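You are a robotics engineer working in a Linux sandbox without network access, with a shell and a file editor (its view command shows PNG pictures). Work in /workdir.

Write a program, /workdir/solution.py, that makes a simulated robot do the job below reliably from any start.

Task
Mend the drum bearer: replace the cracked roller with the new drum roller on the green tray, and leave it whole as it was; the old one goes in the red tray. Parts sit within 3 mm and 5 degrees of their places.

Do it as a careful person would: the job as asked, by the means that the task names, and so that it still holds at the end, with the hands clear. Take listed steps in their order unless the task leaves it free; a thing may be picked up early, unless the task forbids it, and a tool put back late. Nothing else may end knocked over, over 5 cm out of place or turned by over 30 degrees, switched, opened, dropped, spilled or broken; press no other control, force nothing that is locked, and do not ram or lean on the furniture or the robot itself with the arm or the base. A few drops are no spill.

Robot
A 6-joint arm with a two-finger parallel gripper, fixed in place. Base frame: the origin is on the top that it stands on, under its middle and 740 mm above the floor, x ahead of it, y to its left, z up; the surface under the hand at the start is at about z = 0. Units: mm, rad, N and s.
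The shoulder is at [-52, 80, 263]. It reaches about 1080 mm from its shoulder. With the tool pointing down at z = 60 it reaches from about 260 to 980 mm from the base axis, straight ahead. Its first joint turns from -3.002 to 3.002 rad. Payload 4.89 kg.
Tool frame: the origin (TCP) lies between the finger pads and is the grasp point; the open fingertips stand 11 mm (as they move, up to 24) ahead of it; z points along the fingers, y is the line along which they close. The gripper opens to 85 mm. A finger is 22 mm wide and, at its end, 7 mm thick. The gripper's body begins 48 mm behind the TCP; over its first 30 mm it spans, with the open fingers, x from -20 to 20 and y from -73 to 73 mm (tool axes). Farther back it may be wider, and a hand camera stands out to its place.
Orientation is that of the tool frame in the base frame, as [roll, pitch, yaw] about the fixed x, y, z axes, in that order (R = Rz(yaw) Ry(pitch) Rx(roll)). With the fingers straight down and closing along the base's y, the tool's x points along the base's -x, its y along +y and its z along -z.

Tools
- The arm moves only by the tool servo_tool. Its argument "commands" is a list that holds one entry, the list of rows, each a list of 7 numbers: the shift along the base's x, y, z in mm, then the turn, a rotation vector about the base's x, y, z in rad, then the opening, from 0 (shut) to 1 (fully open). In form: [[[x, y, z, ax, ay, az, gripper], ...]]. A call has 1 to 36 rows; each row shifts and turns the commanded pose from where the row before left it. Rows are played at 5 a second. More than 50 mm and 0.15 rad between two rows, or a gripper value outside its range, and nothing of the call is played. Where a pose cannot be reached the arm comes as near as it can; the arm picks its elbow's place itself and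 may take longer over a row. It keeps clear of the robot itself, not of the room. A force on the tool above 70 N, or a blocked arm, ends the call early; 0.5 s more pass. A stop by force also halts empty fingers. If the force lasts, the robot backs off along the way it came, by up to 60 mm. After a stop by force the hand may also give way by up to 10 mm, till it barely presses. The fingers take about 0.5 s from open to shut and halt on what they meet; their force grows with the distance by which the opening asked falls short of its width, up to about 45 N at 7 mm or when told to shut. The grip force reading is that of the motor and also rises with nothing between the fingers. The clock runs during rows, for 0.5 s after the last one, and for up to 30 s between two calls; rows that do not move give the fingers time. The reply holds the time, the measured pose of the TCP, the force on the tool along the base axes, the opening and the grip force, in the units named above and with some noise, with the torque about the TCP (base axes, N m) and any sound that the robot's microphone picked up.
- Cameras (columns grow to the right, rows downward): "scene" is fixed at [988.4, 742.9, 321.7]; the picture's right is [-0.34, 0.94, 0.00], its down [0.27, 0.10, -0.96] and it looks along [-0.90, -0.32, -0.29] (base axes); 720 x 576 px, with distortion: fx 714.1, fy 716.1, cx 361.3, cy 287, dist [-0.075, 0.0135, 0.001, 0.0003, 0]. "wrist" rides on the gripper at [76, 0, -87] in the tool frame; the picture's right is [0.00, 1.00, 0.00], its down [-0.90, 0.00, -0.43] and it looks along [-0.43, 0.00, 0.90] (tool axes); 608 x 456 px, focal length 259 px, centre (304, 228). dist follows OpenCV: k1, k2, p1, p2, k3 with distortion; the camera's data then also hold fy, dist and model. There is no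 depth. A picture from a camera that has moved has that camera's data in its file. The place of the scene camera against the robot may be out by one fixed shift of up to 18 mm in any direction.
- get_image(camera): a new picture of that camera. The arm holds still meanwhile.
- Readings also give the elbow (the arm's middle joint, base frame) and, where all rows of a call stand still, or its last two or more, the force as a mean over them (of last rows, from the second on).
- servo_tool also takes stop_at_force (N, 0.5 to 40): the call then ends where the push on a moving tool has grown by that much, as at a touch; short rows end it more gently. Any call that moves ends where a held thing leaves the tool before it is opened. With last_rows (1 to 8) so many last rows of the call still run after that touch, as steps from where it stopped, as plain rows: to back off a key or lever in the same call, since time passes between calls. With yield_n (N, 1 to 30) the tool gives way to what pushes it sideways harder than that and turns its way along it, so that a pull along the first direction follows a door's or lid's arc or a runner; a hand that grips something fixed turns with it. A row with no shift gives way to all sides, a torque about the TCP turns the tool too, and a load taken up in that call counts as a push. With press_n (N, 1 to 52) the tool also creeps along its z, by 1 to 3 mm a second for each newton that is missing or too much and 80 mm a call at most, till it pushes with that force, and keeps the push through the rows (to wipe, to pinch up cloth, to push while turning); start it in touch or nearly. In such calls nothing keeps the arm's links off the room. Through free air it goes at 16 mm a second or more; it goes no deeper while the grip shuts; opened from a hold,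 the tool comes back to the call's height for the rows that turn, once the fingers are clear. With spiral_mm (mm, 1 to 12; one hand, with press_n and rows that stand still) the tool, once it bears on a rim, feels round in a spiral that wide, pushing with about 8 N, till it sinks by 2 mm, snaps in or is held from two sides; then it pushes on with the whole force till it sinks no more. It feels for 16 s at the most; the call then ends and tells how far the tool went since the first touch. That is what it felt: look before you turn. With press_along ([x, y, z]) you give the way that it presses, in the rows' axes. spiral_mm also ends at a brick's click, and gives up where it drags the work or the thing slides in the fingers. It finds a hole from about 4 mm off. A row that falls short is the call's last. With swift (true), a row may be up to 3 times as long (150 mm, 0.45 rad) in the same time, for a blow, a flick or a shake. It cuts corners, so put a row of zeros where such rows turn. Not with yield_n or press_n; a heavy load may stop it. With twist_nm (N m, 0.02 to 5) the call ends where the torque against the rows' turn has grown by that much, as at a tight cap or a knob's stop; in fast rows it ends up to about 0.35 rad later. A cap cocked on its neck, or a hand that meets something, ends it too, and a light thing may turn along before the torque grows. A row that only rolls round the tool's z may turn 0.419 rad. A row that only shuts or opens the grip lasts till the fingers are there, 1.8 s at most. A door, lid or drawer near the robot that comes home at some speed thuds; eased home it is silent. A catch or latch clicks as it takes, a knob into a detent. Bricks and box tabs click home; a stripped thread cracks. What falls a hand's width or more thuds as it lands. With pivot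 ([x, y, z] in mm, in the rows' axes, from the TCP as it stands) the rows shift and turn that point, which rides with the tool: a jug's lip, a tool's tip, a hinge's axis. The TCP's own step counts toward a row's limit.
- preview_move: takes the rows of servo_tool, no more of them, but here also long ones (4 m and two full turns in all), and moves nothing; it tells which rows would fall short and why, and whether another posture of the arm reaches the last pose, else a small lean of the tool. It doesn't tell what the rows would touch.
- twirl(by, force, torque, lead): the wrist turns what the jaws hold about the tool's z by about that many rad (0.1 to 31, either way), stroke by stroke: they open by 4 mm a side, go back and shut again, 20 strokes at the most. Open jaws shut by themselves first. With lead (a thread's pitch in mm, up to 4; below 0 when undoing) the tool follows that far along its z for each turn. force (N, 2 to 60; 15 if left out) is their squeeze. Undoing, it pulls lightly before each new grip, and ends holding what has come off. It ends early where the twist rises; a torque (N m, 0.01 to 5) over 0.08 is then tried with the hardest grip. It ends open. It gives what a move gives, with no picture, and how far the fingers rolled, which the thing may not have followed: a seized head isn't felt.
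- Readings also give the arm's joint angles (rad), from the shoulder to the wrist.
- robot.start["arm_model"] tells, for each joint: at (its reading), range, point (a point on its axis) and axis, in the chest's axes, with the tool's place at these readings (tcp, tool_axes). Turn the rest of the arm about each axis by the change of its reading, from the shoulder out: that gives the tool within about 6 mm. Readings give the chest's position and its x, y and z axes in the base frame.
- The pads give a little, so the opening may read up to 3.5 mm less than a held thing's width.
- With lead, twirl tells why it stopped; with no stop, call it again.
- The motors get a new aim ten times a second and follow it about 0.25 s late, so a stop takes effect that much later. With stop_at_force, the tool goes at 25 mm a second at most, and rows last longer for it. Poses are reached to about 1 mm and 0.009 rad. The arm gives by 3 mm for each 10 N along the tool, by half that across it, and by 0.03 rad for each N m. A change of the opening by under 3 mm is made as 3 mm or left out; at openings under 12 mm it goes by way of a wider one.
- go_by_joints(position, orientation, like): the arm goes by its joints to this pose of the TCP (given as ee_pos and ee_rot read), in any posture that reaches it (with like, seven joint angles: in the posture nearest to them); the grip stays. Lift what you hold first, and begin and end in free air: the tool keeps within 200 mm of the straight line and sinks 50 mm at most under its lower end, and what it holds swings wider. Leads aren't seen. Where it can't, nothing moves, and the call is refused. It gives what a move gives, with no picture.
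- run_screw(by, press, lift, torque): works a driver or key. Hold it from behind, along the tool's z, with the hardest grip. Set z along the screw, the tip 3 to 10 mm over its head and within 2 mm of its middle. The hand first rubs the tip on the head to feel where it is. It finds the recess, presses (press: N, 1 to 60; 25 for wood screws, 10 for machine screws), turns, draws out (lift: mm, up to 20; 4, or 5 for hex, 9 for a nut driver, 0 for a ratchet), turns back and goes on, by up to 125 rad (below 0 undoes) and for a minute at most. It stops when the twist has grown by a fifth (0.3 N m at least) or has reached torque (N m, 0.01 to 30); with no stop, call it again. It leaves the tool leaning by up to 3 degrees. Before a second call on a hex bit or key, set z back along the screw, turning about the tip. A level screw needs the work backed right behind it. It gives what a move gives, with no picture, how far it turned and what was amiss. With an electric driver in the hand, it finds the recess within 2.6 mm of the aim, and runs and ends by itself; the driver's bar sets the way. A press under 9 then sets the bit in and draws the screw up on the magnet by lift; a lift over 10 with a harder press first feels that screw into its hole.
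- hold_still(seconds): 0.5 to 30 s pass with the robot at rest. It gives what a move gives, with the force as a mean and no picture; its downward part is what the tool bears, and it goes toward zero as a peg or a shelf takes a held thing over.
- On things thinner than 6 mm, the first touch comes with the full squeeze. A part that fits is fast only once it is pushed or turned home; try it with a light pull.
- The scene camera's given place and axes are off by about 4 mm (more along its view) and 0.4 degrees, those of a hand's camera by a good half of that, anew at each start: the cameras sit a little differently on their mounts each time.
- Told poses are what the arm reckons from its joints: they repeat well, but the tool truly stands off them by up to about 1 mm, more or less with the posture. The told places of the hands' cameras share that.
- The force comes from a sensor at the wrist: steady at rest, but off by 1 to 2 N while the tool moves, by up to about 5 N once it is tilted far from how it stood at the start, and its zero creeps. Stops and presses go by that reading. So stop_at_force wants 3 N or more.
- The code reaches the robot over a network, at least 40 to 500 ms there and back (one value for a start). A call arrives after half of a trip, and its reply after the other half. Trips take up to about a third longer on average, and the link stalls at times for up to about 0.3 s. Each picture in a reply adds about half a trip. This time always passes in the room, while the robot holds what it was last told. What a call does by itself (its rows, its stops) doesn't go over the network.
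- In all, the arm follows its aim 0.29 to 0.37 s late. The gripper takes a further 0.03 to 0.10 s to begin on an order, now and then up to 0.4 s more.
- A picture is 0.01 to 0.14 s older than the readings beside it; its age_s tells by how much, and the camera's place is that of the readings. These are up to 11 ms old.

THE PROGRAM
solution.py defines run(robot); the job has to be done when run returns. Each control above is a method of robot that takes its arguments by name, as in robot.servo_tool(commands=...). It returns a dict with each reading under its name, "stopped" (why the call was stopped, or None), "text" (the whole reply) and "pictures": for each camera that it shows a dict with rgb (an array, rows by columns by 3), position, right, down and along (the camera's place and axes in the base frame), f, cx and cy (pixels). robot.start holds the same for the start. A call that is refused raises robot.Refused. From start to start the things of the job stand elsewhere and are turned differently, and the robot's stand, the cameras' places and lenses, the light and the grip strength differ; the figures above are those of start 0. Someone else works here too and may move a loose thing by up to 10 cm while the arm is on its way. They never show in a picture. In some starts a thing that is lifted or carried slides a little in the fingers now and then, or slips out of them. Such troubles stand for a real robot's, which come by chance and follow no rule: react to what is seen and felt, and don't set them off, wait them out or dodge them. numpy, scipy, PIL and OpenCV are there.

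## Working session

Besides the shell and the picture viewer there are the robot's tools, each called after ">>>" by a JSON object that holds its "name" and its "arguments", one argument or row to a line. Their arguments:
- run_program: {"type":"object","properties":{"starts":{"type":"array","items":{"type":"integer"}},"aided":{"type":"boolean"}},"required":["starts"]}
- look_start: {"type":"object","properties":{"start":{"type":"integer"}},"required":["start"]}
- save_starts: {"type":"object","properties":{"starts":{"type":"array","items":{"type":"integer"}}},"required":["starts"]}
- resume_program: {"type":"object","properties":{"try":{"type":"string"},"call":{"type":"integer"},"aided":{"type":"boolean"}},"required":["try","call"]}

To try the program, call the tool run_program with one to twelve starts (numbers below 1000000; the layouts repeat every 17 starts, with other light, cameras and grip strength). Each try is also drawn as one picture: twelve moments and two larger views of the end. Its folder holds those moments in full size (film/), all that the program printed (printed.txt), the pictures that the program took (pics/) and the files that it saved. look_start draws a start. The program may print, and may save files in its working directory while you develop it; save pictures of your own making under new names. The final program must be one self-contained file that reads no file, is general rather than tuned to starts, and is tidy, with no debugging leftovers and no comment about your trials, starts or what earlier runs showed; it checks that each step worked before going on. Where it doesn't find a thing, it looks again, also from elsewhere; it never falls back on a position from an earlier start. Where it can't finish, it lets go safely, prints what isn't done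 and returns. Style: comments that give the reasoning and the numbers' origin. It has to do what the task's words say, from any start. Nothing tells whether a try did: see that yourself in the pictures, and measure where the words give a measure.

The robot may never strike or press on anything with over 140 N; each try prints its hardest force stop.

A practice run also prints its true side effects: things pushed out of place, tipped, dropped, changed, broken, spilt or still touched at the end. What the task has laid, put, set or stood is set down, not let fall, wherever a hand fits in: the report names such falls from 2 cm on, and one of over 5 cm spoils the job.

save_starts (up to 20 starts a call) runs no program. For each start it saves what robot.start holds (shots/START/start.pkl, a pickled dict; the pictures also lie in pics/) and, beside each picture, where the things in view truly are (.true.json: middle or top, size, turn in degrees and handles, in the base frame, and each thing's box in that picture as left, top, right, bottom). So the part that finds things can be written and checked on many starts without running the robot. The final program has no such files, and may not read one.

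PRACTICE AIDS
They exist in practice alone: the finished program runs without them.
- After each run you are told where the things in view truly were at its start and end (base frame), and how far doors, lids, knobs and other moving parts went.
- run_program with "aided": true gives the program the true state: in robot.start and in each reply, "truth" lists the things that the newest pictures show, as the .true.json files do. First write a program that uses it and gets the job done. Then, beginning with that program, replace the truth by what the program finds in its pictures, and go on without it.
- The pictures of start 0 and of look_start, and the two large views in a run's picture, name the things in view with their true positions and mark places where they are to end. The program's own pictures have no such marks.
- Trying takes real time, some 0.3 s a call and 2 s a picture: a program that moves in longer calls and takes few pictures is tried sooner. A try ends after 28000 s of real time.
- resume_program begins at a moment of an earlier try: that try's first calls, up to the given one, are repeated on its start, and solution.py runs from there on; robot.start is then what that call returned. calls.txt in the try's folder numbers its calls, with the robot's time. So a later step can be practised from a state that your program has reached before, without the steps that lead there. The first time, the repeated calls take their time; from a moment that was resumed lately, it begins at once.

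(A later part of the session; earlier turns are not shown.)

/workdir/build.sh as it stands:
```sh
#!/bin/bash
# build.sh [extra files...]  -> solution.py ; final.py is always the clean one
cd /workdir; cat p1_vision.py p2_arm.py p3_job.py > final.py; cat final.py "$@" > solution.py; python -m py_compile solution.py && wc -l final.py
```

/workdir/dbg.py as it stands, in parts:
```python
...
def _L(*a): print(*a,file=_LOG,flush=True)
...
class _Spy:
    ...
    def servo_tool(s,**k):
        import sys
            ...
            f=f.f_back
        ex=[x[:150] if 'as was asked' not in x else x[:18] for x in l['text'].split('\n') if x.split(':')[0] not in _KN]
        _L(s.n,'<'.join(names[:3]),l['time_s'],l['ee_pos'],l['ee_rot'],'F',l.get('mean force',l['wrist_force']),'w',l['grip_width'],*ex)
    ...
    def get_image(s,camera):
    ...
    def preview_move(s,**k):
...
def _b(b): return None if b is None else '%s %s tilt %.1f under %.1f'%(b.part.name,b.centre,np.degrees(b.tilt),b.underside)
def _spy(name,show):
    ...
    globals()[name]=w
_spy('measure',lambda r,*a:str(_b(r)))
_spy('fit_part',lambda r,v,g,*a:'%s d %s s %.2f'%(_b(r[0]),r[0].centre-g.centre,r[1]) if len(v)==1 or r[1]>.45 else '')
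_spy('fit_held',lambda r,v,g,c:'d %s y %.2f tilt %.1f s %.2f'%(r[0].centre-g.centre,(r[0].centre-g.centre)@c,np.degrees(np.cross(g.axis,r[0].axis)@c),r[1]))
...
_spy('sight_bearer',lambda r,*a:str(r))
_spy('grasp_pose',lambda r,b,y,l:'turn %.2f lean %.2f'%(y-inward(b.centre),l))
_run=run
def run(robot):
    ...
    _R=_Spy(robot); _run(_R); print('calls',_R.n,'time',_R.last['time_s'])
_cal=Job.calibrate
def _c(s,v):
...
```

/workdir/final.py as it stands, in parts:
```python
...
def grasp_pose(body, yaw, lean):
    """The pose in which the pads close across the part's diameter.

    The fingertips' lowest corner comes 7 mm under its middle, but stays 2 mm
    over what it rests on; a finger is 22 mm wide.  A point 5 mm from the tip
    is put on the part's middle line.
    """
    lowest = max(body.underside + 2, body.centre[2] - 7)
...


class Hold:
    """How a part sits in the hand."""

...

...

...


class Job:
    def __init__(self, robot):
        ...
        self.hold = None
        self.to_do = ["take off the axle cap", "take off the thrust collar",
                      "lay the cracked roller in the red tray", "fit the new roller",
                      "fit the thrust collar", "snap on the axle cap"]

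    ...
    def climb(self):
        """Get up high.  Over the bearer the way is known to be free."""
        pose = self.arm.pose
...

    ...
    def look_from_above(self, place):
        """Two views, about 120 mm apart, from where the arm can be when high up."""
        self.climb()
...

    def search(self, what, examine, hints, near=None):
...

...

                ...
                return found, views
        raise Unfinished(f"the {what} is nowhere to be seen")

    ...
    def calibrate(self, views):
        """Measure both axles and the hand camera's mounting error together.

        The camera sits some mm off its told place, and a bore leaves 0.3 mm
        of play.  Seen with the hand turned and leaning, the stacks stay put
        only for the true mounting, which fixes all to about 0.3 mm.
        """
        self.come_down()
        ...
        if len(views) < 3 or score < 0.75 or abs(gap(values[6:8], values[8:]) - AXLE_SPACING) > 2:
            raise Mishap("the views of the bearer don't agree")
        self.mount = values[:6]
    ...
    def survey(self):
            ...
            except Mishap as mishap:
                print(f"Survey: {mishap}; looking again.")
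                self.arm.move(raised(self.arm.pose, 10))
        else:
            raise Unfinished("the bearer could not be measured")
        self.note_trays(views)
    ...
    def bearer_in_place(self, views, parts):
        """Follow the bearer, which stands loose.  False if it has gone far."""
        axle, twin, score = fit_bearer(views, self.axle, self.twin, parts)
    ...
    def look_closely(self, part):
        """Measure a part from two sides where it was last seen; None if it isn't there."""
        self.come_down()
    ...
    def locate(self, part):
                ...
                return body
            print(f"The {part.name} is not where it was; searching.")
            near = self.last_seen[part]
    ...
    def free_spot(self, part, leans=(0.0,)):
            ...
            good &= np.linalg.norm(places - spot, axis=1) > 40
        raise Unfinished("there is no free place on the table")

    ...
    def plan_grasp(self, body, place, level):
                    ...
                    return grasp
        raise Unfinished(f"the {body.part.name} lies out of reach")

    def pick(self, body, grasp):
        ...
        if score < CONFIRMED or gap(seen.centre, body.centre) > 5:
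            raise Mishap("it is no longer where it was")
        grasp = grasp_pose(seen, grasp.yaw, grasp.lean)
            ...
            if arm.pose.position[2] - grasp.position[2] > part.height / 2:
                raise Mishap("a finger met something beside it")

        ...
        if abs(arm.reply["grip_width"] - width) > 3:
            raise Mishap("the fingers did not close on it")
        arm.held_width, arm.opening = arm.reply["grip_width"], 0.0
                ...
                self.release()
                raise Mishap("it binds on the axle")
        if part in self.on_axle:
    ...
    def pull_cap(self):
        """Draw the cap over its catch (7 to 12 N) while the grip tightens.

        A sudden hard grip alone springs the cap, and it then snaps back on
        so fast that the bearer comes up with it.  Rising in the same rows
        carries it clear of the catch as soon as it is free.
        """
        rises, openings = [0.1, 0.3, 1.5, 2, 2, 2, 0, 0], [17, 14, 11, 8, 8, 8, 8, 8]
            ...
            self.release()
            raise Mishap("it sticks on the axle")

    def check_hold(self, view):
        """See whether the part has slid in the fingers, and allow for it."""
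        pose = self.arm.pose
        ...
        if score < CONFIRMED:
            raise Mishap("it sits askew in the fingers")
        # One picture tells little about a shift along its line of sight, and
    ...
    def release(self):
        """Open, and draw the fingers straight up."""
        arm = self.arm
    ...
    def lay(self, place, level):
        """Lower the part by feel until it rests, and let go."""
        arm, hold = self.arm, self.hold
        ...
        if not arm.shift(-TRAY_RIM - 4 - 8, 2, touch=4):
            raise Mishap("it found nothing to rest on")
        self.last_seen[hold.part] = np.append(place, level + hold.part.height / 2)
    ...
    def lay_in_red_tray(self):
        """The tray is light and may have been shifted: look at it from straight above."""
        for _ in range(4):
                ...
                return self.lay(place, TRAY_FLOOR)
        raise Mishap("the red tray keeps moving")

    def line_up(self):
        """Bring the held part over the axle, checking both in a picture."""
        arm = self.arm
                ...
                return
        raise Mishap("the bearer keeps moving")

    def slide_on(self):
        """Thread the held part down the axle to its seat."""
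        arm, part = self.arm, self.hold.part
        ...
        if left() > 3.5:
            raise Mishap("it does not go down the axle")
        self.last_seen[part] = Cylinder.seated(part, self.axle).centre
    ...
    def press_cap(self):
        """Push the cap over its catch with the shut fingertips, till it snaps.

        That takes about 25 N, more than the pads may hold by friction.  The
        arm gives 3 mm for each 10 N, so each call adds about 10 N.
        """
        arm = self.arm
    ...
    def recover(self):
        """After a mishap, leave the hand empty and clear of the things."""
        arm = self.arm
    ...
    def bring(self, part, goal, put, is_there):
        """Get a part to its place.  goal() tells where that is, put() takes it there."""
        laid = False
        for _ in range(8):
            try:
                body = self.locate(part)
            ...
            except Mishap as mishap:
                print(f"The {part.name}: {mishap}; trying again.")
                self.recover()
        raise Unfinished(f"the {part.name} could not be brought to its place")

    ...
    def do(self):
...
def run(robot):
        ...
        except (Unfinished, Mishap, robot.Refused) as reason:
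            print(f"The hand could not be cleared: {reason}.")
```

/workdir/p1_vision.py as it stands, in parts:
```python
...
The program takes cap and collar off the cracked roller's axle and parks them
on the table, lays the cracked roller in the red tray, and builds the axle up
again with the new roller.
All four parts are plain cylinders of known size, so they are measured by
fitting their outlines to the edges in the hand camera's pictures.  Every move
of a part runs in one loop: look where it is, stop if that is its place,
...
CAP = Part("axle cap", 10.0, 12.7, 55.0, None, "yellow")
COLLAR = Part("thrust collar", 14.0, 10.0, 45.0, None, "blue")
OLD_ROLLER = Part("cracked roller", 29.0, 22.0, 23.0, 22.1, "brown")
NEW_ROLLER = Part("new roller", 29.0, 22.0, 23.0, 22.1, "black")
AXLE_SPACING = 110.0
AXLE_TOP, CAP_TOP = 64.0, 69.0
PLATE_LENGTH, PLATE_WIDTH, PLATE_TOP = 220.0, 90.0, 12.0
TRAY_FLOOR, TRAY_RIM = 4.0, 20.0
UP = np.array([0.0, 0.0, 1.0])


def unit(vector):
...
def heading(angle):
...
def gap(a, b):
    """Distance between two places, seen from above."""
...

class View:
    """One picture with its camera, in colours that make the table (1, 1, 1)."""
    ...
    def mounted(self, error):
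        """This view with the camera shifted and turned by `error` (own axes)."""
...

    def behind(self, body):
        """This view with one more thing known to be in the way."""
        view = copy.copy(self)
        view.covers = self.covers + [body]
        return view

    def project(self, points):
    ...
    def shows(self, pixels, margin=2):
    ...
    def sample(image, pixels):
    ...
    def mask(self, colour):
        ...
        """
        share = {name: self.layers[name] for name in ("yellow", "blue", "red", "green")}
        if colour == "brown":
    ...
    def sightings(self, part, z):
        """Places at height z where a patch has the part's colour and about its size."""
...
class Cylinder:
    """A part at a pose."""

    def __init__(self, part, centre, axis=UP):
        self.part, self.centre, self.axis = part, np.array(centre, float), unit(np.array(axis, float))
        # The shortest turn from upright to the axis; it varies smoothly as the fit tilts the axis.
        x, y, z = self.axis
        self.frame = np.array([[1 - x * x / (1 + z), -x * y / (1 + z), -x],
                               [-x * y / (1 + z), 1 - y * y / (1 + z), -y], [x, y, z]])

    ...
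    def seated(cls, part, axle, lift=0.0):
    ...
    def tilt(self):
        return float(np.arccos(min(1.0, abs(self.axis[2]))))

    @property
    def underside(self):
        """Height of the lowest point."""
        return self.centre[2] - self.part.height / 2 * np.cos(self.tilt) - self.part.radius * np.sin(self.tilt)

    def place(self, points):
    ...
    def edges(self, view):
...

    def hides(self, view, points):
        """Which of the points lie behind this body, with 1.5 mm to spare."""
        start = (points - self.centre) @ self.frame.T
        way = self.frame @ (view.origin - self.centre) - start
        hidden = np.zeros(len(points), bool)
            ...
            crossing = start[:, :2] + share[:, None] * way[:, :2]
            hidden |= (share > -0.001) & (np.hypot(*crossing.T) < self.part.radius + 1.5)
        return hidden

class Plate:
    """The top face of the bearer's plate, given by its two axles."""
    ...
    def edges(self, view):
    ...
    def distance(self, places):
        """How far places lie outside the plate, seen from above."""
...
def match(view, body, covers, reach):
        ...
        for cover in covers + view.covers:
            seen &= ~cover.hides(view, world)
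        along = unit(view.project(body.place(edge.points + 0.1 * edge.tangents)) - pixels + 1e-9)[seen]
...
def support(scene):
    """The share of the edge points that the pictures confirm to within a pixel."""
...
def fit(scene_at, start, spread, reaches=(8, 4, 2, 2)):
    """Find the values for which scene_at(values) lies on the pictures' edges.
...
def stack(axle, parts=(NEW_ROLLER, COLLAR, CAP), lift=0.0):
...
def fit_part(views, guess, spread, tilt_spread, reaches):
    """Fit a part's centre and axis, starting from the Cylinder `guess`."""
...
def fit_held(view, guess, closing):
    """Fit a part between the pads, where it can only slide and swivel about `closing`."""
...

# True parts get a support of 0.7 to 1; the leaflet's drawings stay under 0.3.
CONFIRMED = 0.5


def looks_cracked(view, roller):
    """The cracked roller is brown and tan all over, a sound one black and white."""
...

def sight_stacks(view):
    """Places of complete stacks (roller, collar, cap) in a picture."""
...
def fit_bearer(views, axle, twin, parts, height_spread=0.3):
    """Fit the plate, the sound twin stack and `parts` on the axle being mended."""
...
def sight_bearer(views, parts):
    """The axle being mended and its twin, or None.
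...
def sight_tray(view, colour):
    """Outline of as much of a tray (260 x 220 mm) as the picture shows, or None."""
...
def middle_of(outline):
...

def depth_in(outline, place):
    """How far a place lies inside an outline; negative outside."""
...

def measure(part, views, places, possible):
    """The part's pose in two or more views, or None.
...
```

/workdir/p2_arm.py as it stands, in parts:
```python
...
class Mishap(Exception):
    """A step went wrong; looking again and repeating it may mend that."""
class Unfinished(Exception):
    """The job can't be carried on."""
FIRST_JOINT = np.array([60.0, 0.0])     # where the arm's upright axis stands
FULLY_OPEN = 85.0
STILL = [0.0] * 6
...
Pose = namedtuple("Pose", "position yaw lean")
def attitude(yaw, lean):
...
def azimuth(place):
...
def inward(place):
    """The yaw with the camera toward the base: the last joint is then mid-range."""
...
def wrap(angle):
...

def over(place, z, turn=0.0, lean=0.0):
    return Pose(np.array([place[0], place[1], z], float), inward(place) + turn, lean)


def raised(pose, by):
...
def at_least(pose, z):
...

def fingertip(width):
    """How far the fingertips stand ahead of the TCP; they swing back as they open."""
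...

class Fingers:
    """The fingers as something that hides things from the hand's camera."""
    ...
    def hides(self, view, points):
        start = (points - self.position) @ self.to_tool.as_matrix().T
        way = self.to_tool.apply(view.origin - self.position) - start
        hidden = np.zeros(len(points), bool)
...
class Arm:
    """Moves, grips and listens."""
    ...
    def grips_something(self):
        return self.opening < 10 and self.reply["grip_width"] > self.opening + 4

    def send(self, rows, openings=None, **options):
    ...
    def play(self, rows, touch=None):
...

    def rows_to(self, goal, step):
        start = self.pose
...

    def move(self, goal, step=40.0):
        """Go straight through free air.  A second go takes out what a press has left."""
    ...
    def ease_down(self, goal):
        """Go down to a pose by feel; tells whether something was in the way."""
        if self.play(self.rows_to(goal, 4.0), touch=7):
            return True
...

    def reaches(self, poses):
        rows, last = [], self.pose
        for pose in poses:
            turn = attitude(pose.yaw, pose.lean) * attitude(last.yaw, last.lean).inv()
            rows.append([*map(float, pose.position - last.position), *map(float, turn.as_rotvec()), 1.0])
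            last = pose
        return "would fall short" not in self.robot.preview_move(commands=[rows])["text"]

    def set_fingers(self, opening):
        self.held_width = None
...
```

```bash
cd /workdir && cp p1_vision.py p1_v2.bak && cp p2_arm.py p2_v2.bak && cp p3_job.py p3_v2.bak && cat > ed.py <<'E'
def sub(f,a,b):
    s=open(f).read(); assert s.count(a)==1,(f,a,s.count(a)); open(f,'w').write(s.replace(a,b))
def between(f,a,b,new):
    s=open(f).read(); i=s.index(a); j=s.index(b,i) if b else len(s); open(f,'w').write(s[:i]+new+s[j:])
E
python - <<'E'
from ed import *
f='p1_vision.py'
sub(f,'''    """A part at a pose."""
''','''    """A part at a pose.  The axis points to the end that belongs on top."""
''')
sub(f,'''        # The shortest turn from upright to the axis; it varies smoothly as the fit tilts the axis.
        x, y, z = self.axis
''','''        # The shortest turn from upright to the axis; it varies smoothly as the
        # fit tilts the axis.  Upside down it is undefined, but the outline is the same.
        x, y, z = self.axis if self.axis[2] > -0.7 else -self.axis
''')
sub(f,'''        return float(np.arccos(min(1.0, abs(self.axis[2]))))

    @property
    def underside(self):
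        """Height of the lowest point."""
        return self.centre[2] - self.part.height / 2 * np.cos(self.tilt) - self.part.radius * np.sin(self.tilt)
''','''        return float(np.arccos(np.clip(self.axis[2], -1, 1)))

    @property
    def slope(self):
        """The compass direction in which the axis is tilted."""
        return float(np.arctan2(self.axis[1], self.axis[0]))

    @property
    def underside(self):
        """Height of the lowest point."""
        return self.centre[2] - self.part.height / 2 * abs(self.axis[2]) - self.part.radius * np.sin(self.tilt)

    def flipped(self):
        return Cylinder(self.part, self.centre, -self.axis)
''')
sub(f,'''            hidden |= (share > -0.001) & (np.hypot(*crossing.T) < self.part.radius + 1.5)
''','''            # It must be 2 mm in front, so as not to hide what stands on it.
            hidden |= (share * np.linalg.norm(way, axis=1) > 2) & (np.hypot(*crossing.T) < self.part.radius + 1.5)
''')
sub(f,'''    def behind(self, body):
        """This view with one more thing known to be in the way."""
        view = copy.copy(self)
        view.covers = self.covers + [body]
''','''    def behind(self, bodies):
        """This view with more things known to be in the way."""
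        view = copy.copy(self)
        view.covers = self.covers + bodies
''')
sub(f,'''# True parts get a support of 0.7 to 1; the leaflet's drawings stay under 0.3.
CONFIRMED = 0.5
''','''# True parts get a support of 0.75 to 1.  The leaflet's drawings stay under
# 0.35, and the clutter on the floor beside the table under 0.65.
CONFIRMED, CERTAIN = 0.5, 0.8
''')
sub(f,'''def sight_stacks(view):''','''def closed_end_up(view, cap):
    """The cap with its axis toward its closed end; None if the view can't tell.

    The open end shows the bore, 9 mm wide and under half as light as the ring
    round it.  On the closed end the middle is as light as the rest.
    """
    sight = unit(view.origin - cap.centre)
    cap = cap if cap.axis @ sight > 0 else cap.flipped()
    middle = cap.centre + cap.axis * CAP.height / 2
    circle = heading(np.linspace(0, 2 * np.pi, 16, endpoint=False)) @ cap.frame[:2]
    inner, outer = middle + 2 * circle, middle + 7.3 * circle
    if cap.axis @ sight < 0.45 or any(cover.hides(view, inner).any() for cover in view.covers):
        return None
    bore, ring = (np.median(view.sample(view.layers["light"], view.project(points))) for points in (inner, outer))
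    return cap.flipped() if bore < 0.72 * ring else cap


def sight_stacks(view):''')
between(f,'def measure(',None,'''def measure(part, views, places, believable):
    """The part's pose in two or more views, or None.

    Starts from the given places and from every patch of the part's colour:
    upright first, and on its side if that doesn't fit well.
    believable(body, support) has the last word on each fit.
    """
    def attempts(guesses):
        fits = [fit_part(views, guess, [12, 12, 12], 0.3, (10, 5, 2, 2)) for guess in guesses]
        return [(body if body.axis[2] >= 0 else body.flipped(), score) for body, score in fits
                if believable(body, score)
                and (not part.disc or any(looks_cracked(view, body) for view in views) == (part is OLD_ROLLER))]

    def seen_at(z):
        return [place for view in views for place in view.sightings(part, z)]

    fits = attempts(Cylinder(part, place) for place in [*places, *seen_at(part.height / 2 + TRAY_FLOOR)])
    if not any(score > 0.9 and body.tilt < UPRIGHT for body, score in fits):
        fits += attempts(Cylinder(part, place, [*heading(angle), rise]) for place in seen_at(part.radius + 2)
                         for angle in np.arange(6) * np.pi / 3 for rise in (0.1, 1.0))
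    return max(fits, key=lambda f: f[1], default=[None])[0]


class Table:
    """Where the table round the bearer is bare, on a 4 mm grid.

    Bare is what is grey, about as light as the table and free of edges.  The
    plate counts as bare, since its shape is known anyway.
    """

    def __init__(self, views, plate):
        steps = np.arange(-320, 321, 4.0)
        grid = np.stack([*np.meshgrid(plate.centre[0] + steps, plate.centre[1] + steps),
                         np.zeros((len(steps),) * 2)], axis=-1)
        bare = plate.distance(grid) < 30
        for view in views:
            pixels = view.project(grid)
            light = view.sample(view.layers["light"], pixels)
            colour = np.max([view.sample(view.layers[name], pixels) for name in COLOURS], axis=0)
            contrast = ndimage.maximum_filter(light, 3) - ndimage.minimum_filter(light, 3)
            bare |= view.shows(pixels) & (abs(light - 1) < 0.45) & (colour < 0.04) & (contrast < 0.1)
        room = 4 * ndimage.distance_transform_edt(np.pad(bare, 1))[1:-1, 1:-1]
        # Half of the open hand is 50 mm wide at the fingertips.  The leaflet's
        # blank fields are smaller than that, so they drop out here too.
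        self.places, self.room = grid[room > 55][:, :2], room[room > 55]
        # The leaflet stands close on one side of the bearer; the other is open.
        weights = (self.room - 55) * (plate.distance(self.places) > 55)
        x, y = weights @ (self.places - plate.centre[:2])
        self.open_side = float(np.arctan2(y, x))

    def covers(self, place):
        return bool(np.any(np.linalg.norm(self.places - place[:2], axis=1) < self.room + 10))
''')
sub(f,'''UP = np.array([0.0, 0.0, 1.0])
''','''UP = np.array([0.0, 0.0, 1.0])
UPRIGHT = 0.14      # a part that lies flat measures up to 0.06 rad of tilt
''')
sub(f,'''class View:''','''COLOURS = ("yellow", "blue", "red", "green")


class View:''')
sub(f,'''for name in ("yellow", "blue", "red", "green")}''','''for name in COLOURS}''')

f='p2_arm.py'
between(f,'    def rows_to(','    def move(','''    def feel_down(self, depth, touch=4):
        """Go down till something is felt.  At 5 mm/s even steel is met without a jolt."""
        return self.shift(-depth, 1, touch)

    def rows_to(self, goal, step):
        """Rows from the measured pose to the goal; they also take out any roll."""
        return rows_between(self.pose, goal, step, 0.12, Rotation.from_euler("xyz", self.reply["ee_rot"]))

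''')
sub(f,'self.rows_to(goal, 4.0), touch=7','self.rows_to(goal, 2.0), touch=7')
between(f,'    def reaches(','    def set_fingers(','''    def reaches(self, poses):
        """Can the arm go through these poses, turning the way that move() would?"""
        rows = [[*map(float, row), 1.0] for start, goal in zip([self.pose, *poses], poses)
                for row in rows_between(start, goal, 1000, 1.5, attitude(start.yaw, start.lean))]
        return "would fall short" not in self.robot.preview_move(commands=[rows])["text"]

''')
sub(f,'''def fingertip(width):''','''def rows_between(start, goal, step, turn, start_attitude):
    """Rows of at most `step` mm and `turn` rad along a straight way."""
    way, yaw, lean = goal.position - start.position, goal.yaw - start.yaw, goal.lean - start.lean
    count = int(max(1, np.ceil(np.linalg.norm(way) / step), np.ceil(np.hypot(yaw, lean) / turn)))
    attitudes = [start_attitude] + [attitude(start.yaw + yaw * share, start.lean + lean * share)
                                    for share in np.arange(1, count + 1) / count]
    return [[*way / count, *(b * a.inv()).as_rotvec()] for a, b in zip(attitudes, attitudes[1:])]


def fingertip(width):''')
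sub(f,'''def over(place, z, turn=0.0, lean=0.0):
    return Pose(np.array([place[0], place[1], z], float), inward(place) + turn, lean)
''','''def turn_for(place, yaw):
    """How far the hand must turn from inward; the last joint ends at 3.05 rad."""
    return float(np.clip(wrap(yaw - inward(place)), -2.95, 2.95))


def over(place, z, turn=0.0, lean=0.0):
    return Pose(np.array([place[0], place[1], z], float), inward(place) + turn, lean)
''')
sub(f,'''class Fingers:''','''def hand_outline(pose, width):
    """Points on those sides of the hand that may meet something beside a part."""
    fingers = [(x, side * (width / 2 + out), fingertip(width) - back) for x in (-11, 0, 11) for side in (-1, 1)
               for out, back in ((0, 0), (8, 0), (14, 20), (24, 40))]
    knuckles = [(x, y, -48) for x in (-20, 20) for y in np.linspace(-73, 73, 9)]
    wrist = [(-45, y, z) for y in (-25, 0, 25) for z in range(-80, -260, -20)]
    camera = [(x, y, -65) for x in (55, 75, 95) for y in (-20, 0, 20)]
    return pose.position + attitude(pose.yaw, pose.lean).apply(fingers + knuckles + wrist + camera)


class Fingers:''')
E
cat > p3_job.py <<'E'


# -------------------------------------------------------------------- the job

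HIGH = 320.0        # TCP height that passes over the leaflet (265 mm)
LOOK = 100.0        # TCP height for close looks: the fingertips clear the caps (69 mm)
CARRY = 80.0        # height of a carried part's underside, over the caps too
FINGER_PLAY = 16.0  # the fingers go down this much wider than the part
# Near its base the arm can't point straight down, but can with leaning fingers.
LEANS = (0.0, 0.26, 0.44, 0.61)
# Leaning farther back brings the camera down to the stacks, farther forward
# the wrist down to the table.
LEAN_BACK, LEAN_FORWARD = -0.3, 1.1


def grasp_pose(body, yaw, lean):
    """The pose in which the pads close across the part's diameter.

    The fingertips' lowest corner comes 7 mm under its middle, but stays 2 mm
    over what it rests on; a finger is 22 mm wide.  A point 5 mm from the tip
    is put on the part's middle line.
    """
    lowest = max(body.underside + 2, body.centre[2] - 7)
    pads = np.array([*body.centre[:2], lowest + 11 * abs(np.sin(lean)) + 5 * np.cos(lean)])
    return Pose(pads - attitude(yaw, lean).apply([0, 0, fingertip(2 * body.part.radius) - 5]), yaw, lean)


class Hold:
    """How a part sits in the hand."""

    def __init__(self, body, pose):
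        self.part = body.part
        self.offset, self.axis = attitude(pose.yaw, pose.lean).inv().apply([body.centre - pose.position, body.axis])
        # The lean that brings the part nearest to upright.  One that is upside
        # down is turned forward, where the hand can go farther.
        upright = wrap(np.arctan2(self.axis[0], -self.axis[2]) - 1.5) + 1.5
        self.lean = float(np.clip(upright, LEAN_BACK, LEAN_FORWARD))

    def body(self, pose):
        offset, axis = attitude(pose.yaw, pose.lean).apply([self.offset, self.axis])
        return Cylinder(self.part, pose.position + offset, axis)

    def pose(self, place, underside, turn=0.0, lean=None):
        """The pose that holds the part over a place; by default as upright as can be."""
        pose = Pose(np.zeros(3), inward(place) + turn, self.lean if lean is None else lean)
        body = self.body(pose)
        return pose._replace(position=np.array([*(place[:2] - body.centre[:2]), underside - body.underside]))


class Job:
    def __init__(self, robot):
        self.robot, self.arm = robot, Arm(robot)
        self.mount = np.zeros(6)            # the hand camera's mounting error
        self.axle = self.twin = None        # the axle being mended, and the other one
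        self.on_axle = [OLD_ROLLER, COLLAR, CAP]
        self.last_seen = {}                 # part: its middle
        self.trays = {}                     # colour: outline
        self.table = None
        self.hold = None

    @property
    def plate(self):
        return Plate(self.axle, self.twin)

    def others(self, part):
        """All other parts, where they were last seen."""
        return stack(self.twin) + [Cylinder(other, place) for other, place in self.last_seen.items() if other is not part]

    def is_on_axle(self, body):
        return gap(body.centre, self.axle) < 6 and body.underside > PLATE_TOP + 5

    # ---- looking round from above

    def look(self):
        fingers = Fingers(self.arm.pose, self.arm.reply["grip_width"])
        return View(self.robot.get_image(camera="wrist")["pictures"]["wrist"], [fingers]).mounted(self.mount)

    def look_from(self, poses):
        views = []
        for pose in poses:
            self.arm.move(pose)
            views.append(self.look())
        return views

    def climb(self):
        """Get up high.  Over the bearer the way is known to be free."""
        pose = self.arm.pose
        if pose.position[2] < HIGH - 30 and self.axle is not None:
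            self.arm.move(over(self.axle, max(LOOK + 15, pose.position[2]), lean=LEANS[1]))
            self.arm.move(over(self.axle, HIGH, lean=LEANS[1]))
        elif pose.position[2] < HIGH - 5:
            self.arm.move(at_least(pose, HIGH))

    def way_round(self, angle, radius):
        """High poses that swing round the base in short chords instead of cutting across it."""
        start = azimuth(self.arm.pose.position)
        angles = np.linspace(start, angle, 2 + int(abs(angle - start) / 0.6))[1:]
        return [over(FIRST_JOINT + radius * heading(a), HIGH, lean=LEANS[1]) for a in angles]

    def come_down(self):
        if self.arm.pose.position[2] > 200:
            for pose in self.way_round(azimuth(self.axle), 460)[:-1]:
                self.arm.move(pose)
            self.arm.move(over(self.axle, HIGH, lean=LEANS[1]))
            self.arm.move(over(self.axle, LOOK + 15, lean=LEANS[1]))

    def look_from_above(self, place):
        """Two views, about 120 mm apart, from where the arm can be when high up."""
        self.climb()
        views = []
        for side in (-0.12, 0.12):
            way = self.way_round(azimuth(place) + side, np.clip(gap(place, FIRST_JOINT), 460, 700))
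            if self.arm.reaches(way):
                for pose in way:
                    self.arm.move(pose)
                views.append(self.look())
        return views

    def search(self, what, examine, hints, near=None):
        """Look from above until examine(views) finds something, and return that.

        First near the given place, then where hints(view) point in the scene
        camera's picture, and at last along an arc round the base.
        """
        def lookouts():
            if near is not None:
                yield near
            yield from hints(View(self.robot.get_image(camera="scene")["pictures"]["scene"]))[:3]
            middle = self.robot.start["ee_pos"] if self.axle is None else self.axle
            for swing, radius in ((0, 460), (0.5, 460), (0.3, 700), (-0.3, 700), (-0.5, 460), (-1, 500), (1, 500)):
                yield FIRST_JOINT + radius * heading(azimuth(middle) + swing)

        for place in lookouts():
            views = self.look_from_above(place)
            if len(views) == 2 and (found := examine(views)):
                return found
        raise Unfinished(f"the {what} is nowhere to be seen")

    # ---- the bearer and the trays

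    def note_bearer(self, axle, twin):
        self.axle, self.twin = axle, twin
        for part in self.on_axle:
            self.last_seen[part] = Cylinder.seated(part, axle).centre

    def find_bearer(self):
        """Find the bearer from above, come down over it and return the views."""
        def examine(views):
            if axles := sight_bearer(views, self.on_axle):
                self.note_bearer(*axles)
                return views
            return None

        views = self.search("bearer", examine, sight_stacks, self.axle)
        self.come_down()
        return views

    def calibrate(self, views):
        """Measure both axles and the hand camera's mounting error together.

        The camera sits some mm off its told place, and a bore leaves 0.3 mm
        of play.  Seen with the hand turned and leaning, the stacks stay put
        only for the true mounting, which fixes all to about 0.3 mm.
        """
        for turn, lean in ((0.0, LEANS[2]), (1.3, 0.0), (-1.3, 0.0)):
            pose = over(self.axle, LOOK + 10, turn, lean)
            if self.arm.reaches([pose]):
                views = views + self.look_from([pose])

        def scene_at(values):
            bodies = stack(values[6:8]) + stack(values[8:])
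            return [(view.mounted(values[:6]), bodies) for view in views]

        values, score = fit(scene_at, [0] * 6 + [*self.axle, *self.twin], [3] * 3 + [0.006] * 3 + [6] * 4,
                            (14, 8, 4, 2, 2))
        if len(views) < 3 or score < 0.75 or abs(gap(values[6:8], values[8:]) - AXLE_SPACING) > 2:
            raise Mishap("the views of the bearer don't agree")
        self.mount = values[:6]
        self.note_bearer(values[6:8], values[8:])

    def bearer_in_place(self, views, parts):
        """Follow the bearer, which stands loose.  False if it has gone far."""
        axle, twin, score = fit_bearer(views, self.axle, self.twin, parts)
        # One or two views give the twin stack to 0.3 mm, but a bare axle only to
        # 1.2 mm, by the plate's edges.  Within twice that the survey is the better measure.
        if score > CONFIRMED and (gap(twin, self.twin) > 0.8 or gap(axle, self.axle) > 2.4):
            self.note_bearer(axle, twin)
        return score > CONFIRMED

    def note_trays(self, views):
        """Keep each tray's fullest outline, unless a view shows the tray beyond it."""
        for view in views:
            for colour in ("red", "green"):
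                seen, known = sight_tray(view, colour), self.trays.get(colour)
                if seen is not None and (known is None or cv2.contourArea(seen) > cv2.contourArea(known)
                                         or min(depth_in(known, corner) for corner in seen) < -20):
                    self.trays[colour] = seen

    def find_red_tray(self, near=None):
        def examine(views):
            self.note_trays(views)
            return "red" in self.trays

        self.trays.pop("red", None)
        self.search("red tray", examine, lambda view: tray_hints(view, "red"), near)

    def survey(self):
        """Find the bearer, the red tray and the new roller before anything is taken apart."""
        for _ in range(3):
            try:
                views = self.find_bearer()
                self.calibrate(views)
                break
            except Mishap as mishap:
                print(f"Survey: {mishap}; looking again.")
                self.arm.move(raised(self.arm.pose, 10))
        else:
            raise Unfinished("the bearer could not be measured")
        views = [view.mounted(self.mount) for view in views]
        self.table = Table(views, self.plate)
        if not self.sight(NEW_ROLLER, views):
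            self.search(NEW_ROLLER.name, lambda views: self.sight(NEW_ROLLER, views),
                        lambda view: tray_hints(view, "green"))
        if "red" not in self.trays:
            self.find_red_tray()

    # ---- finding a part

    def believable(self, body, score):
        """Could a part be here?  Off the known table and trays the fit has to be very good."""
        on_bearer = self.plate.distance(body.centre) < 20
        if gap(body.centre, self.twin) < 15 or not -6 < body.underside < (CARRY if on_bearer else TRAY_RIM):
            return False
        known = self.table.covers(body.centre) or any(depth_in(tray, body.centre) > -10 for tray in self.trays.values())
        return score > (CONFIRMED if known else CERTAIN)

    def sight(self, part, views, places=()):
        """The part as these views show it, or None."""
        self.note_trays(views)
        body = measure(part, [view.behind(self.others(part)) for view in views], places, self.believable)
        if body:
            self.last_seen[part] = body.centre
        return body

    def close_views(self, place, turns):
        """Views of a place with the hand turned so, or by half of that where the arm is cramped."""
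        place = FIRST_JOINT + max(gap(place, FIRST_JOINT), 220) * heading(azimuth(place))
        ways = ([over(place, LOOK, share * turn, lean) for turn in turns] for share in (1, 0.5) for lean in LEANS)
        return self.look_from(next(filter(self.arm.reaches, ways), []))

    def look_closely(self, part, turns):
        """Measure a part from two sides where it was last seen; None if it isn't there."""
        self.come_down()
        self.arm.opening = FULLY_OPEN
        for _ in range(3):
            place = self.last_seen[part]
            views = self.close_views(place, turns)
            if not views:
                return None
            if gap(place, self.axle) < 60 and not self.bearer_in_place(views, [p for p in self.on_axle if p is not part]):
                self.find_bearer()
                continue
            body = self.sight(part, views, [place, Cylinder.seated(part, self.axle).centre])
            if body is None:
                return None
            if gap(body.centre, place) < 40:
                return self.way_up(body, views) if part is CAP else body
        return None

    def way_up(self, cap, views):
        """Only the cap's two ends differ.  On its side it has to be looked at end on."""
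        def all_views():
            yield from views
            for turn in sorted((turn_for(cap.centre, cap.slope + side) for side in (0, np.pi)), key=abs):
                # From 50 mm beyond its end the camera sees that end at 0.6 rad.
                yield from self.close_views(cap.centre[:2] + 50 * heading(inward(cap.centre) + turn), [turn])

        return next(filter(None, (closed_end_up(view.behind(self.others(CAP)), cap) for view in all_views())), cap)

    def locate(self, part):
        """Measure a part; if it isn't where it was, look from other sides, then from above."""
        def nearby():
            return self.look_closely(part, (0.8, 0.0)) or self.look_closely(part, (-0.8, -1.6))

        if body := nearby():
            return body
        print(f"The {part.name} is not where it was; searching.")
        near = self.last_seen[part]
        return self.search(part.name, lambda views: self.sight(part, views) and nearby(),
                           lambda view: sorted(view.sightings(part, part.height / 2), key=lambda p: gap(p, near)), near)

    # ---- where there is room

    def hand_room(self, pose, body):
        """The least distance from the open hand to anything higher than what the part rests on."""
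        points = hand_outline(pose, 2 * body.part.radius + FINGER_PLAY)
        things = [(np.linalg.norm(points[:, :2] - other.centre[:2], axis=1) - other.part.radius,
                   other.centre[2] + other.part.height / 2) for other in self.others(body.part)]
        things += [(np.array([abs(depth_in(tray, point)) - 6 for point in points]), TRAY_RIM)
                   for tray in self.trays.values()]
        things.append((self.plate.distance(points), PLATE_TOP))
        if not self.is_on_axle(body):
            # The axle's foot is 20 mm wide.
            things.append((np.linalg.norm(points[:, :2] - self.axle, axis=1) - 10, AXLE_TOP))
        return min(np.maximum(beside, points[:, 2] - top).min() for beside, top in things if top > body.underside + 4)

    def free_spots(self, part):
        """Places on the table with room for the open hand, the best first."""
        places, plate = self.table.places, self.plate
        good = plate.distance(places) > 55
        for other in self.others(part):
            good &= np.linalg.norm(places - other.centre[:2], axis=1) > other.part.radius + 55
        # Best is near the axle, roomy, away from the leaflet, and far enough
        # from the base for the hand to lean either way.
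        cost = (np.linalg.norm(places - self.axle, axis=1) - np.minimum(self.table.room, 110)
                + 3 * np.maximum(0, (plate.centre[:2] - places) @ heading(self.table.open_side))
                + np.maximum(0, 400 - np.linalg.norm(places - FIRST_JOINT, axis=1)))
        while good.any():
            spot = places[good][cost[good].argmin()]
            yield spot
            good &= np.linalg.norm(places - spot, axis=1) > 40

    # ---- picking up

    def plan_grasp(self, body, goal):
        """A grasp with room for the hand, from which it can also reach goal = (place, level)."""
        leans = LEANS
        if UPRIGHT < body.tilt < np.pi - UPRIGHT:
            # Close across the tilt, with the top end toward the camera:
            # leaning forward then raises it.  Either end of a roller or collar will do.
            ends = [body, body.flipped()] if body.part is not CAP and body.tilt > 1 else [body]
            choices = sorted(((end, turn_for(body.centre, end.slope)) for end in ends), key=lambda c: abs(c[1]))
            leans = (*LEANS[:1], LEAN_BACK, *LEANS[1:])
        else:
            choices = [(body, turn) for turn in sorted(np.arange(-7, 8) * 0.4, key=abs)]
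        if body.tilt > 2:
            # A cap on its head falls back there unless it is turned by 1.2 rad.
            leans = (LEAN_BACK, *LEANS)

        def merit(choice):
            # Over 6 mm of room is as good as any; a stack should not hide the part.
            end, grasp = choice
            camera = grasp.position + attitude(grasp.yaw, grasp.lean).apply([76, 0, -107])
            hidden = any(other.hides(Eye(camera), end.centre[None])[0] for other in self.others(end.part))
            return min(self.hand_room(grasp, end), 6) - 3 * hidden

        grasps = [(end, grasp_pose(end, inward(body.centre) + turn, lean)) for lean in leans for end, turn in choices]
        for end, grasp in sorted(grasps, key=merit, reverse=True):
            way = [at_least(grasp, LOOK), grasp, at_least(grasp, LOOK)]
            if goal:
                way += [Hold(end, grasp).pose(goal[0], level) for level in (CARRY, goal[1])]
            if self.arm.reaches(way):
                return end, grasp
        raise Unfinished(f"the {body.part.name} lies out of reach")

    def pick(self, body, goal=None):
        arm, part = self.arm, body.part
        width = 2 * part.radius
        body, grasp = self.plan_grasp(body, goal)
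        arm.opening = width + FINGER_PLAY
        arm.move(at_least(grasp, LOOK))

        # A last look with the fingertips just over the part: it may have been
        # moved, and from here the camera's errors are smallest.
        arm.move(raised(grasp, body.centre[2] - body.underside + 14), step=20)
        seen, score = fit_part([self.look().behind(self.others(part))], body, [3, 3, 0.3], 0.01, (8, 4, 2, 2))
        if score < CONFIRMED or gap(seen.centre, body.centre) > 5:
            raise Mishap("it is no longer where it was")
        if seen.tilt < UPRIGHT:
            seen = Cylinder(part, seen.centre)
        grasp = grasp_pose(seen, grasp.yaw, grasp.lean)
        if arm.ease_down(grasp):
            # A finger is on a rim.  Gripping higher will do if half the wall is left.
            arm.shift(1.5, 2)
            if arm.pose.position[2] - grasp.position[2] > part.height / 2:
                raise Mishap("a finger met something beside it")

        arm.set_fingers(width + 3)
        hold = Hold(seen, arm.pose)
        hold.offset[1] = 0.0        # the pads centre it
        if part is CAP and self.is_on_axle(seen):
            self.pull_cap()
        else:
            arm.send([STILL] * 3, [width - 2, 0, 0])
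        if abs(arm.reply["grip_width"] - width) > 3:
            raise Mishap("the fingers did not close on it")
        self.hold, arm.held_width, arm.opening = hold, arm.reply["grip_width"], 0.0
        if part in self.on_axle:
            self.on_axle.remove(part)
        self.lift()

    def pull_cap(self):
        """Draw the cap over its catch (7 to 12 N) while the grip tightens.

        A sudden hard grip alone springs the cap, and it then snaps back on
        so fast that the bearer comes up with it.  Rising in the same rows
        carries it clear of the catch as soon as it is free.
        """
        rises, openings = [0.1, 0.3, 1.5, 2, 2, 2, 0, 0], [17, 14, 11, 8, 8, 8, 8, 8]
        self.arm.send([[0, 0, z, 0, 0, 0] for z in rises], openings)
        if self.arm.last_click != "pop" and self.arm.push < -5:
            self.arm.shift(-sum(rises), 2)
            raise Mishap("it sticks on the axle")

    def lift(self):
        """Raise the held part; along the axle by feel, as a pull of 10 N would tip the bearer."""
        arm, body = self.arm, self.hold.body(self.arm.pose)
        start = arm.pose.position[2]
        if self.is_on_axle(body) and body.underside < AXLE_TOP and arm.shift(AXLE_TOP + 3 - body.underside, 4, touch=8):
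            arm.feel_down(arm.pose.position[2] - start)
            self.release()
            raise Mishap("it binds on the axle")
        arm.move(raised(arm.pose, max(0.0, CARRY - self.hold.body(arm.pose).underside)), step=20)

    def check_hold(self, view):
        """See whether the part has slid in the fingers, and allow for it."""
        pose = self.arm.pose
        believed = self.hold.body(pose)
        closing = attitude(pose.yaw, pose.lean).apply([0, 1, 0])
        seen, score = fit_held(view, believed, closing)
        if score < CONFIRMED:
            raise Mishap("it sits askew in the fingers")
        # One picture tells little about a shift along its line of sight, and
        # a small part's tilt only to 0.06 rad; so only a clear slide counts.
        shift = seen.centre - believed.centre
        across = unit(np.cross(closing, believed.centre - view.origin))
        if abs(shift @ across) < 1.2 and np.linalg.norm(seen.axis - believed.axis) < 0.09:
            seen = Cylinder(seen.part, believed.centre + (shift @ closing) * closing, believed.axis)
        self.hold = Hold(seen, pose)

    # ---- setting down

    def release(self):
        """Open, and draw the fingers straight up."""
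        arm = self.arm
        width = arm.reply["grip_width"]
        if self.hold:
            # Held or dropped, the part is to be looked for under the hand.
            body, self.hold = self.hold.body(arm.pose), None
            self.last_seen[body.part] = body.centre if width > 5 else np.append(body.centre[:2], body.part.height / 2)
        arm.set_fingers(width + FINGER_PLAY if width > 5 else FULLY_OPEN)
        arm.move(at_least(raised(arm.pose, 5), LOOK), step=20)

    def lay(self, place, level, turn=0.0):
        """Lower the part by feel until it rests, and let go."""
        arm, hold = self.arm, self.hold
        arm.move(hold.pose(place, CARRY, turn))
        # Feeling begins over the height of a tray's rim or of a stray part.
        arm.move(hold.pose(place, level + 25, turn), step=20)
        if not arm.feel_down(25 + 8):
            raise Mishap("it found nothing to rest on")
        self.release()

    def put_aside(self):
        """Lay the held part on the table, as upright as the hand can.

        A tumbled one then tips the rest of the way; a cap on its head comes
        onto its side, for the next round.  That takes a hand that leans far,
        so the wrist goes out to the open side.
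        """
        arm, hold = self.arm, self.hold
        level_lean = min(hold.lean, arm.pose.lean)
        for spot in self.free_spots(hold.part):
            turns = [0.0] if hold.lean <= LEANS[-1] + 0.05 else [
                turn_for(spot, self.table.open_side + np.pi + swing) for swing in (0, 0.5, -0.5, 1, -1)]
            for turn in turns:
                # The hand turns before it leans, so that the wrist sweeps no wide circle.
                plumb, high, low = (hold.pose(spot, CARRY, turn, level_lean),
                                    hold.pose(spot, CARRY, turn), hold.pose(spot, 0.0, turn))
                if self.hand_room(low, hold.body(low)) > 6 and arm.reaches([plumb, high, low, high, plumb]):
                    arm.move(plumb)
                    self.lay(spot, 0.0, turn)
                    arm.move(plumb)
                    return
        raise Unfinished("there is no free place on the table")

    def lay_in_red_tray(self):
        """The tray is light and may have been shifted: look at it from straight above."""
        for _ in range(4):
            place = middle_of(self.trays["red"])
            self.arm.move(self.hold.pose(place, CARRY))
            view = self.look()
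            outline = sight_tray(view, "red")
            if outline is None:
                self.find_red_tray(place)
                self.come_down()
            elif depth_in(outline, place) < 50:
                self.trays["red"] = outline
            else:
                self.check_hold(view)
                return self.lay(place, TRAY_FLOOR)
        raise Mishap("the red tray keeps moving")

    def line_up(self):
        """Bring the held part over the axle, checking both in a picture."""
        arm = self.arm
        for _ in range(4):
            arm.move(self.hold.pose(self.axle, CARRY))
            view, axle = self.look(), self.axle
            self.check_hold(view)
            if not LEAN_BACK < self.hold.lean < LEANS[-1] + 0.1:
                raise Mishap("it has swivelled in the fingers")
            if not self.bearer_in_place([view.behind([self.hold.body(arm.pose)])], self.on_axle):
                self.find_bearer()
            elif gap(axle, self.axle) < 3:
                return
        raise Mishap("the bearer keeps moving")

    def slide_on(self):
        """Thread the held part down the axle to its seat."""
        arm, part = self.arm, self.hold.part

        def left():
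            return self.hold.body(arm.pose).underside - part.seat

        self.line_up()
        if not arm.ease_down(self.hold.pose(self.axle, AXLE_TOP + 3)):
            arm.feel_down(left() + 3, touch=6)
        # Over 0.7 mm off, the bore catches on the axle's tip, and then maybe on
        # the step under it.  The cap's catch stops it 1.4 mm short in any case.
        before = np.inf
        while 3.5 < left() < before - 1.5:
            before = left()
            arm.send([STILL] * 2, press_n=8, press_along=[0, 0, -1], spiral_mm=3)
        if left() > 3.5 or not self.is_on_axle(self.hold.body(arm.pose)):
            raise Mishap("it does not go down the axle")
        self.release()

    def press_cap(self):
        """Push the cap over its catch with the shut fingertips, till it snaps.

        That takes about 25 N, more than the pads may hold by friction.  The
        arm gives 3 mm for each 10 N, so each call adds about 10 N.
        """
        arm = self.arm
        arm.opening = 0.0
        arm.move(over(self.axle, CAP_TOP + 8 + fingertip(0), lean=arm.pose.lean))
        if arm.feel_down(12):
            for _ in range(7):
                if arm.last_click == "snap" or arm.push > 46:
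                    break
                arm.send([[0, 0, -1, 0, 0, 0]] * 3 + [STILL] * 2)
        arm.shift(30, 5)

    # ---- the steps

    def recover(self):
        """After a mishap, leave the hand empty and clear of the things."""
        arm = self.arm
        if self.hold and arm.reply["grip_width"] > 5:
            arm.held_width = arm.reply["grip_width"]
            self.lift()
            self.come_down()
            self.put_aside()
        else:
            self.release()
            arm.move(over(arm.pose.position, arm.pose.position[2], lean=min(arm.pose.lean, LEANS[-1]))._replace(yaw=arm.pose.yaw))
            arm.send([STILL] * 8)       # whatever fell comes to rest

    def bring(self, part, goal, put, is_there, laid=False):
        """Get a part to its place.  goal() tells where that is, put() takes it there.

        A part that fell into its place doesn't count: it has to be `laid`.
        """
        troubled = False
        for _ in range(14):
            try:
                if troubled:
                    self.recover()
                    troubled = laid = False
                body = self.locate(part)
                if body.tilt > UPRIGHT:
                    self.pick(body)
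                    self.put_aside()
                    laid = False
                elif laid and is_there(body):
                    return
                else:
                    self.pick(body, goal())
                    put()
                    laid = True
            except Mishap as mishap:
                print(f"The {part.name}: {mishap}; trying again.")
                troubled = True
        raise Unfinished(f"the {part.name} could not be brought to its place")

    def park(self, part):
        self.bring(part, lambda: None, self.put_aside, lambda body: self.plate.distance(body.centre) > part.radius)

    def scrap_old_roller(self, laid=False):
        self.bring(OLD_ROLLER, lambda: (middle_of(self.trays["red"]), TRAY_FLOOR), self.lay_in_red_tray,
                   lambda body: depth_in(self.trays["red"], body.centre) > body.part.radius, laid)

    def mount_part(self, part, laid=False):
        self.bring(part, lambda: (self.axle, part.seat), self.slide_on,
                   lambda body: gap(body.centre, self.axle) < 2.5 and abs(body.underside - part.seat) < 3, laid)
        if part not in self.on_axle:
            self.on_axle.append(part)

    def mount_cap(self):
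        self.mount_part(CAP)
        for _ in range(3):
            if self.arm.last_click == "snap":
                return
            self.press_cap()
            self.mount_part(CAP, laid=True)
        raise Unfinished("the cap's catch did not click")

    def finish(self):
        self.scrap_old_roller(laid=True)
        self.arm.move(over(self.axle, LOOK + 15, lean=LEANS[1]))
        self.arm.move(over(self.axle, 200, lean=LEANS[1]))


def run(robot):
    job = Job(robot)
    steps = [("find the bearer, the red tray and the new roller", job.survey),
             ("take off the axle cap", lambda: job.park(CAP)),
             ("take off the thrust collar", lambda: job.park(COLLAR)),
             ("lay the cracked roller in the red tray", job.scrap_old_roller),
             ("fit the new roller", lambda: job.mount_part(NEW_ROLLER)),
             ("fit the thrust collar", lambda: job.mount_part(COLLAR)),
             ("snap on the axle cap", job.mount_cap),
             ("check the red tray and get clear", job.finish)]
    try:
        while steps:
            steps[0][1]()
            print(f"Done: {steps.pop(0)[0]}.")
    except (Unfinished, Mishap, robot.Refused) as reason:
        print(f"Stopped: {reason}.  Not done: {'; '.join(name for name, _ in steps)}.")
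        try:
            job.recover()
        except (Unfinished, Mishap, robot.Refused) as reason:
            print(f"The hand could not be cleared: {reason}.")
E
python - <<'E'
from ed import *
sub('p1_vision.py','''def depth_in(''','''def tray_hints(view, colour):
    outline = sight_tray(view, colour)
    return [] if outline is None else [middle_of(outline)]


def depth_in(''')
# covers only need the eye's place
import re
for f in ('p1_vision.py','p2_arm.py','p3_job.py'):
    s=open(f).read()
    s=s.replace('def hides(self, view, points):','def hides(self, eye, points):').replace('.hides(view, ','.hides(view.origin, ').replace('hides(Eye(camera), ','hides(camera, ')
    s=s.replace('way = self.frame @ (view.origin - self.centre) - start','way = self.frame @ (eye - self.centre) - start').replace('self.to_tool.apply(view.origin - self.position)','self.to_tool.apply(eye - self.position)')
    open(f,'w').write(s)
sub('p3_job.py','''            arm.move(over(arm.pose.position, arm.pose.position[2], lean=min(arm.pose.lean, LEANS[-1]))._replace(yaw=arm.pose.yaw))
''','''            arm.move(arm.pose._replace(lean=min(arm.pose.lean, LEANS[-1])))
''')
sub('dbg.py',"_spy('grasp_pose',lambda r,b,y,l:'turn %.2f lean %.2f'%(y-inward(b.centre),l))\n","_spy('closed_end_up',lambda r,v,c:str(_b(r)))\n")
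between('dbg.py','_cal=Job.calibrate',None,'''_cal=Job.survey
def _c(s):
    global _J
    _J=s; r=_cal(s); _L('    mount',s.mount,s.axle,s.twin,'open',s.table.open_side); _pk.dump((s.mount,s.axle,s.twin,(s.table.places,s.table.room),s.table.open_side,s.trays),open('cal.pkl','wb')); return r
Job.survey=_c
_pg=Job.plan_grasp
def _g(s,b,goal):
    e,g=_pg(s,b,goal); _L('    grasp turn %.2f lean %.2f room %.1f'%(g.yaw-inward(b.centre),g.lean,s.hand_room(g,e)),_b(e)); return e,g
Job.plan_grasp=_g
''')
sub('dbg.py',"if len(v)==1 or r[1]>.45 else ''","if len(v)==1 else ''")
sub('dbg.py',"_spy('measure',lambda r,*a:str(_b(r)))","_spy('measure',lambda r,p,v,*a:str(_b(r))+(' s %.2f'%support([(w,[r]) for w in v]) if r else ''))")
sub('dbg.py',"if x.split(':')[0] not in _KN]","if x.split(':')[0] not in _KN+['stops so far']]")
E
./build.sh dbg.py; python -m pyflakes final.py 2>/dev/null; grep -n "hides" final.py
```

```text
1347 final.py
239:    def hides(self, eye, points):
289:            seen &= ~cover.hides(view.origin, world)
407:    if cap.axis @ sight < 0.45 or any(cover.hides(view.origin, inner).any() for cover in view.covers):
608:    """The fingers as something that hides things from the hand's camera."""
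613:    def hides(self, eye, points):
1057:            hidden = any(other.hides(camera, end.centre[None])[0] for other in self.others(end.part))
```

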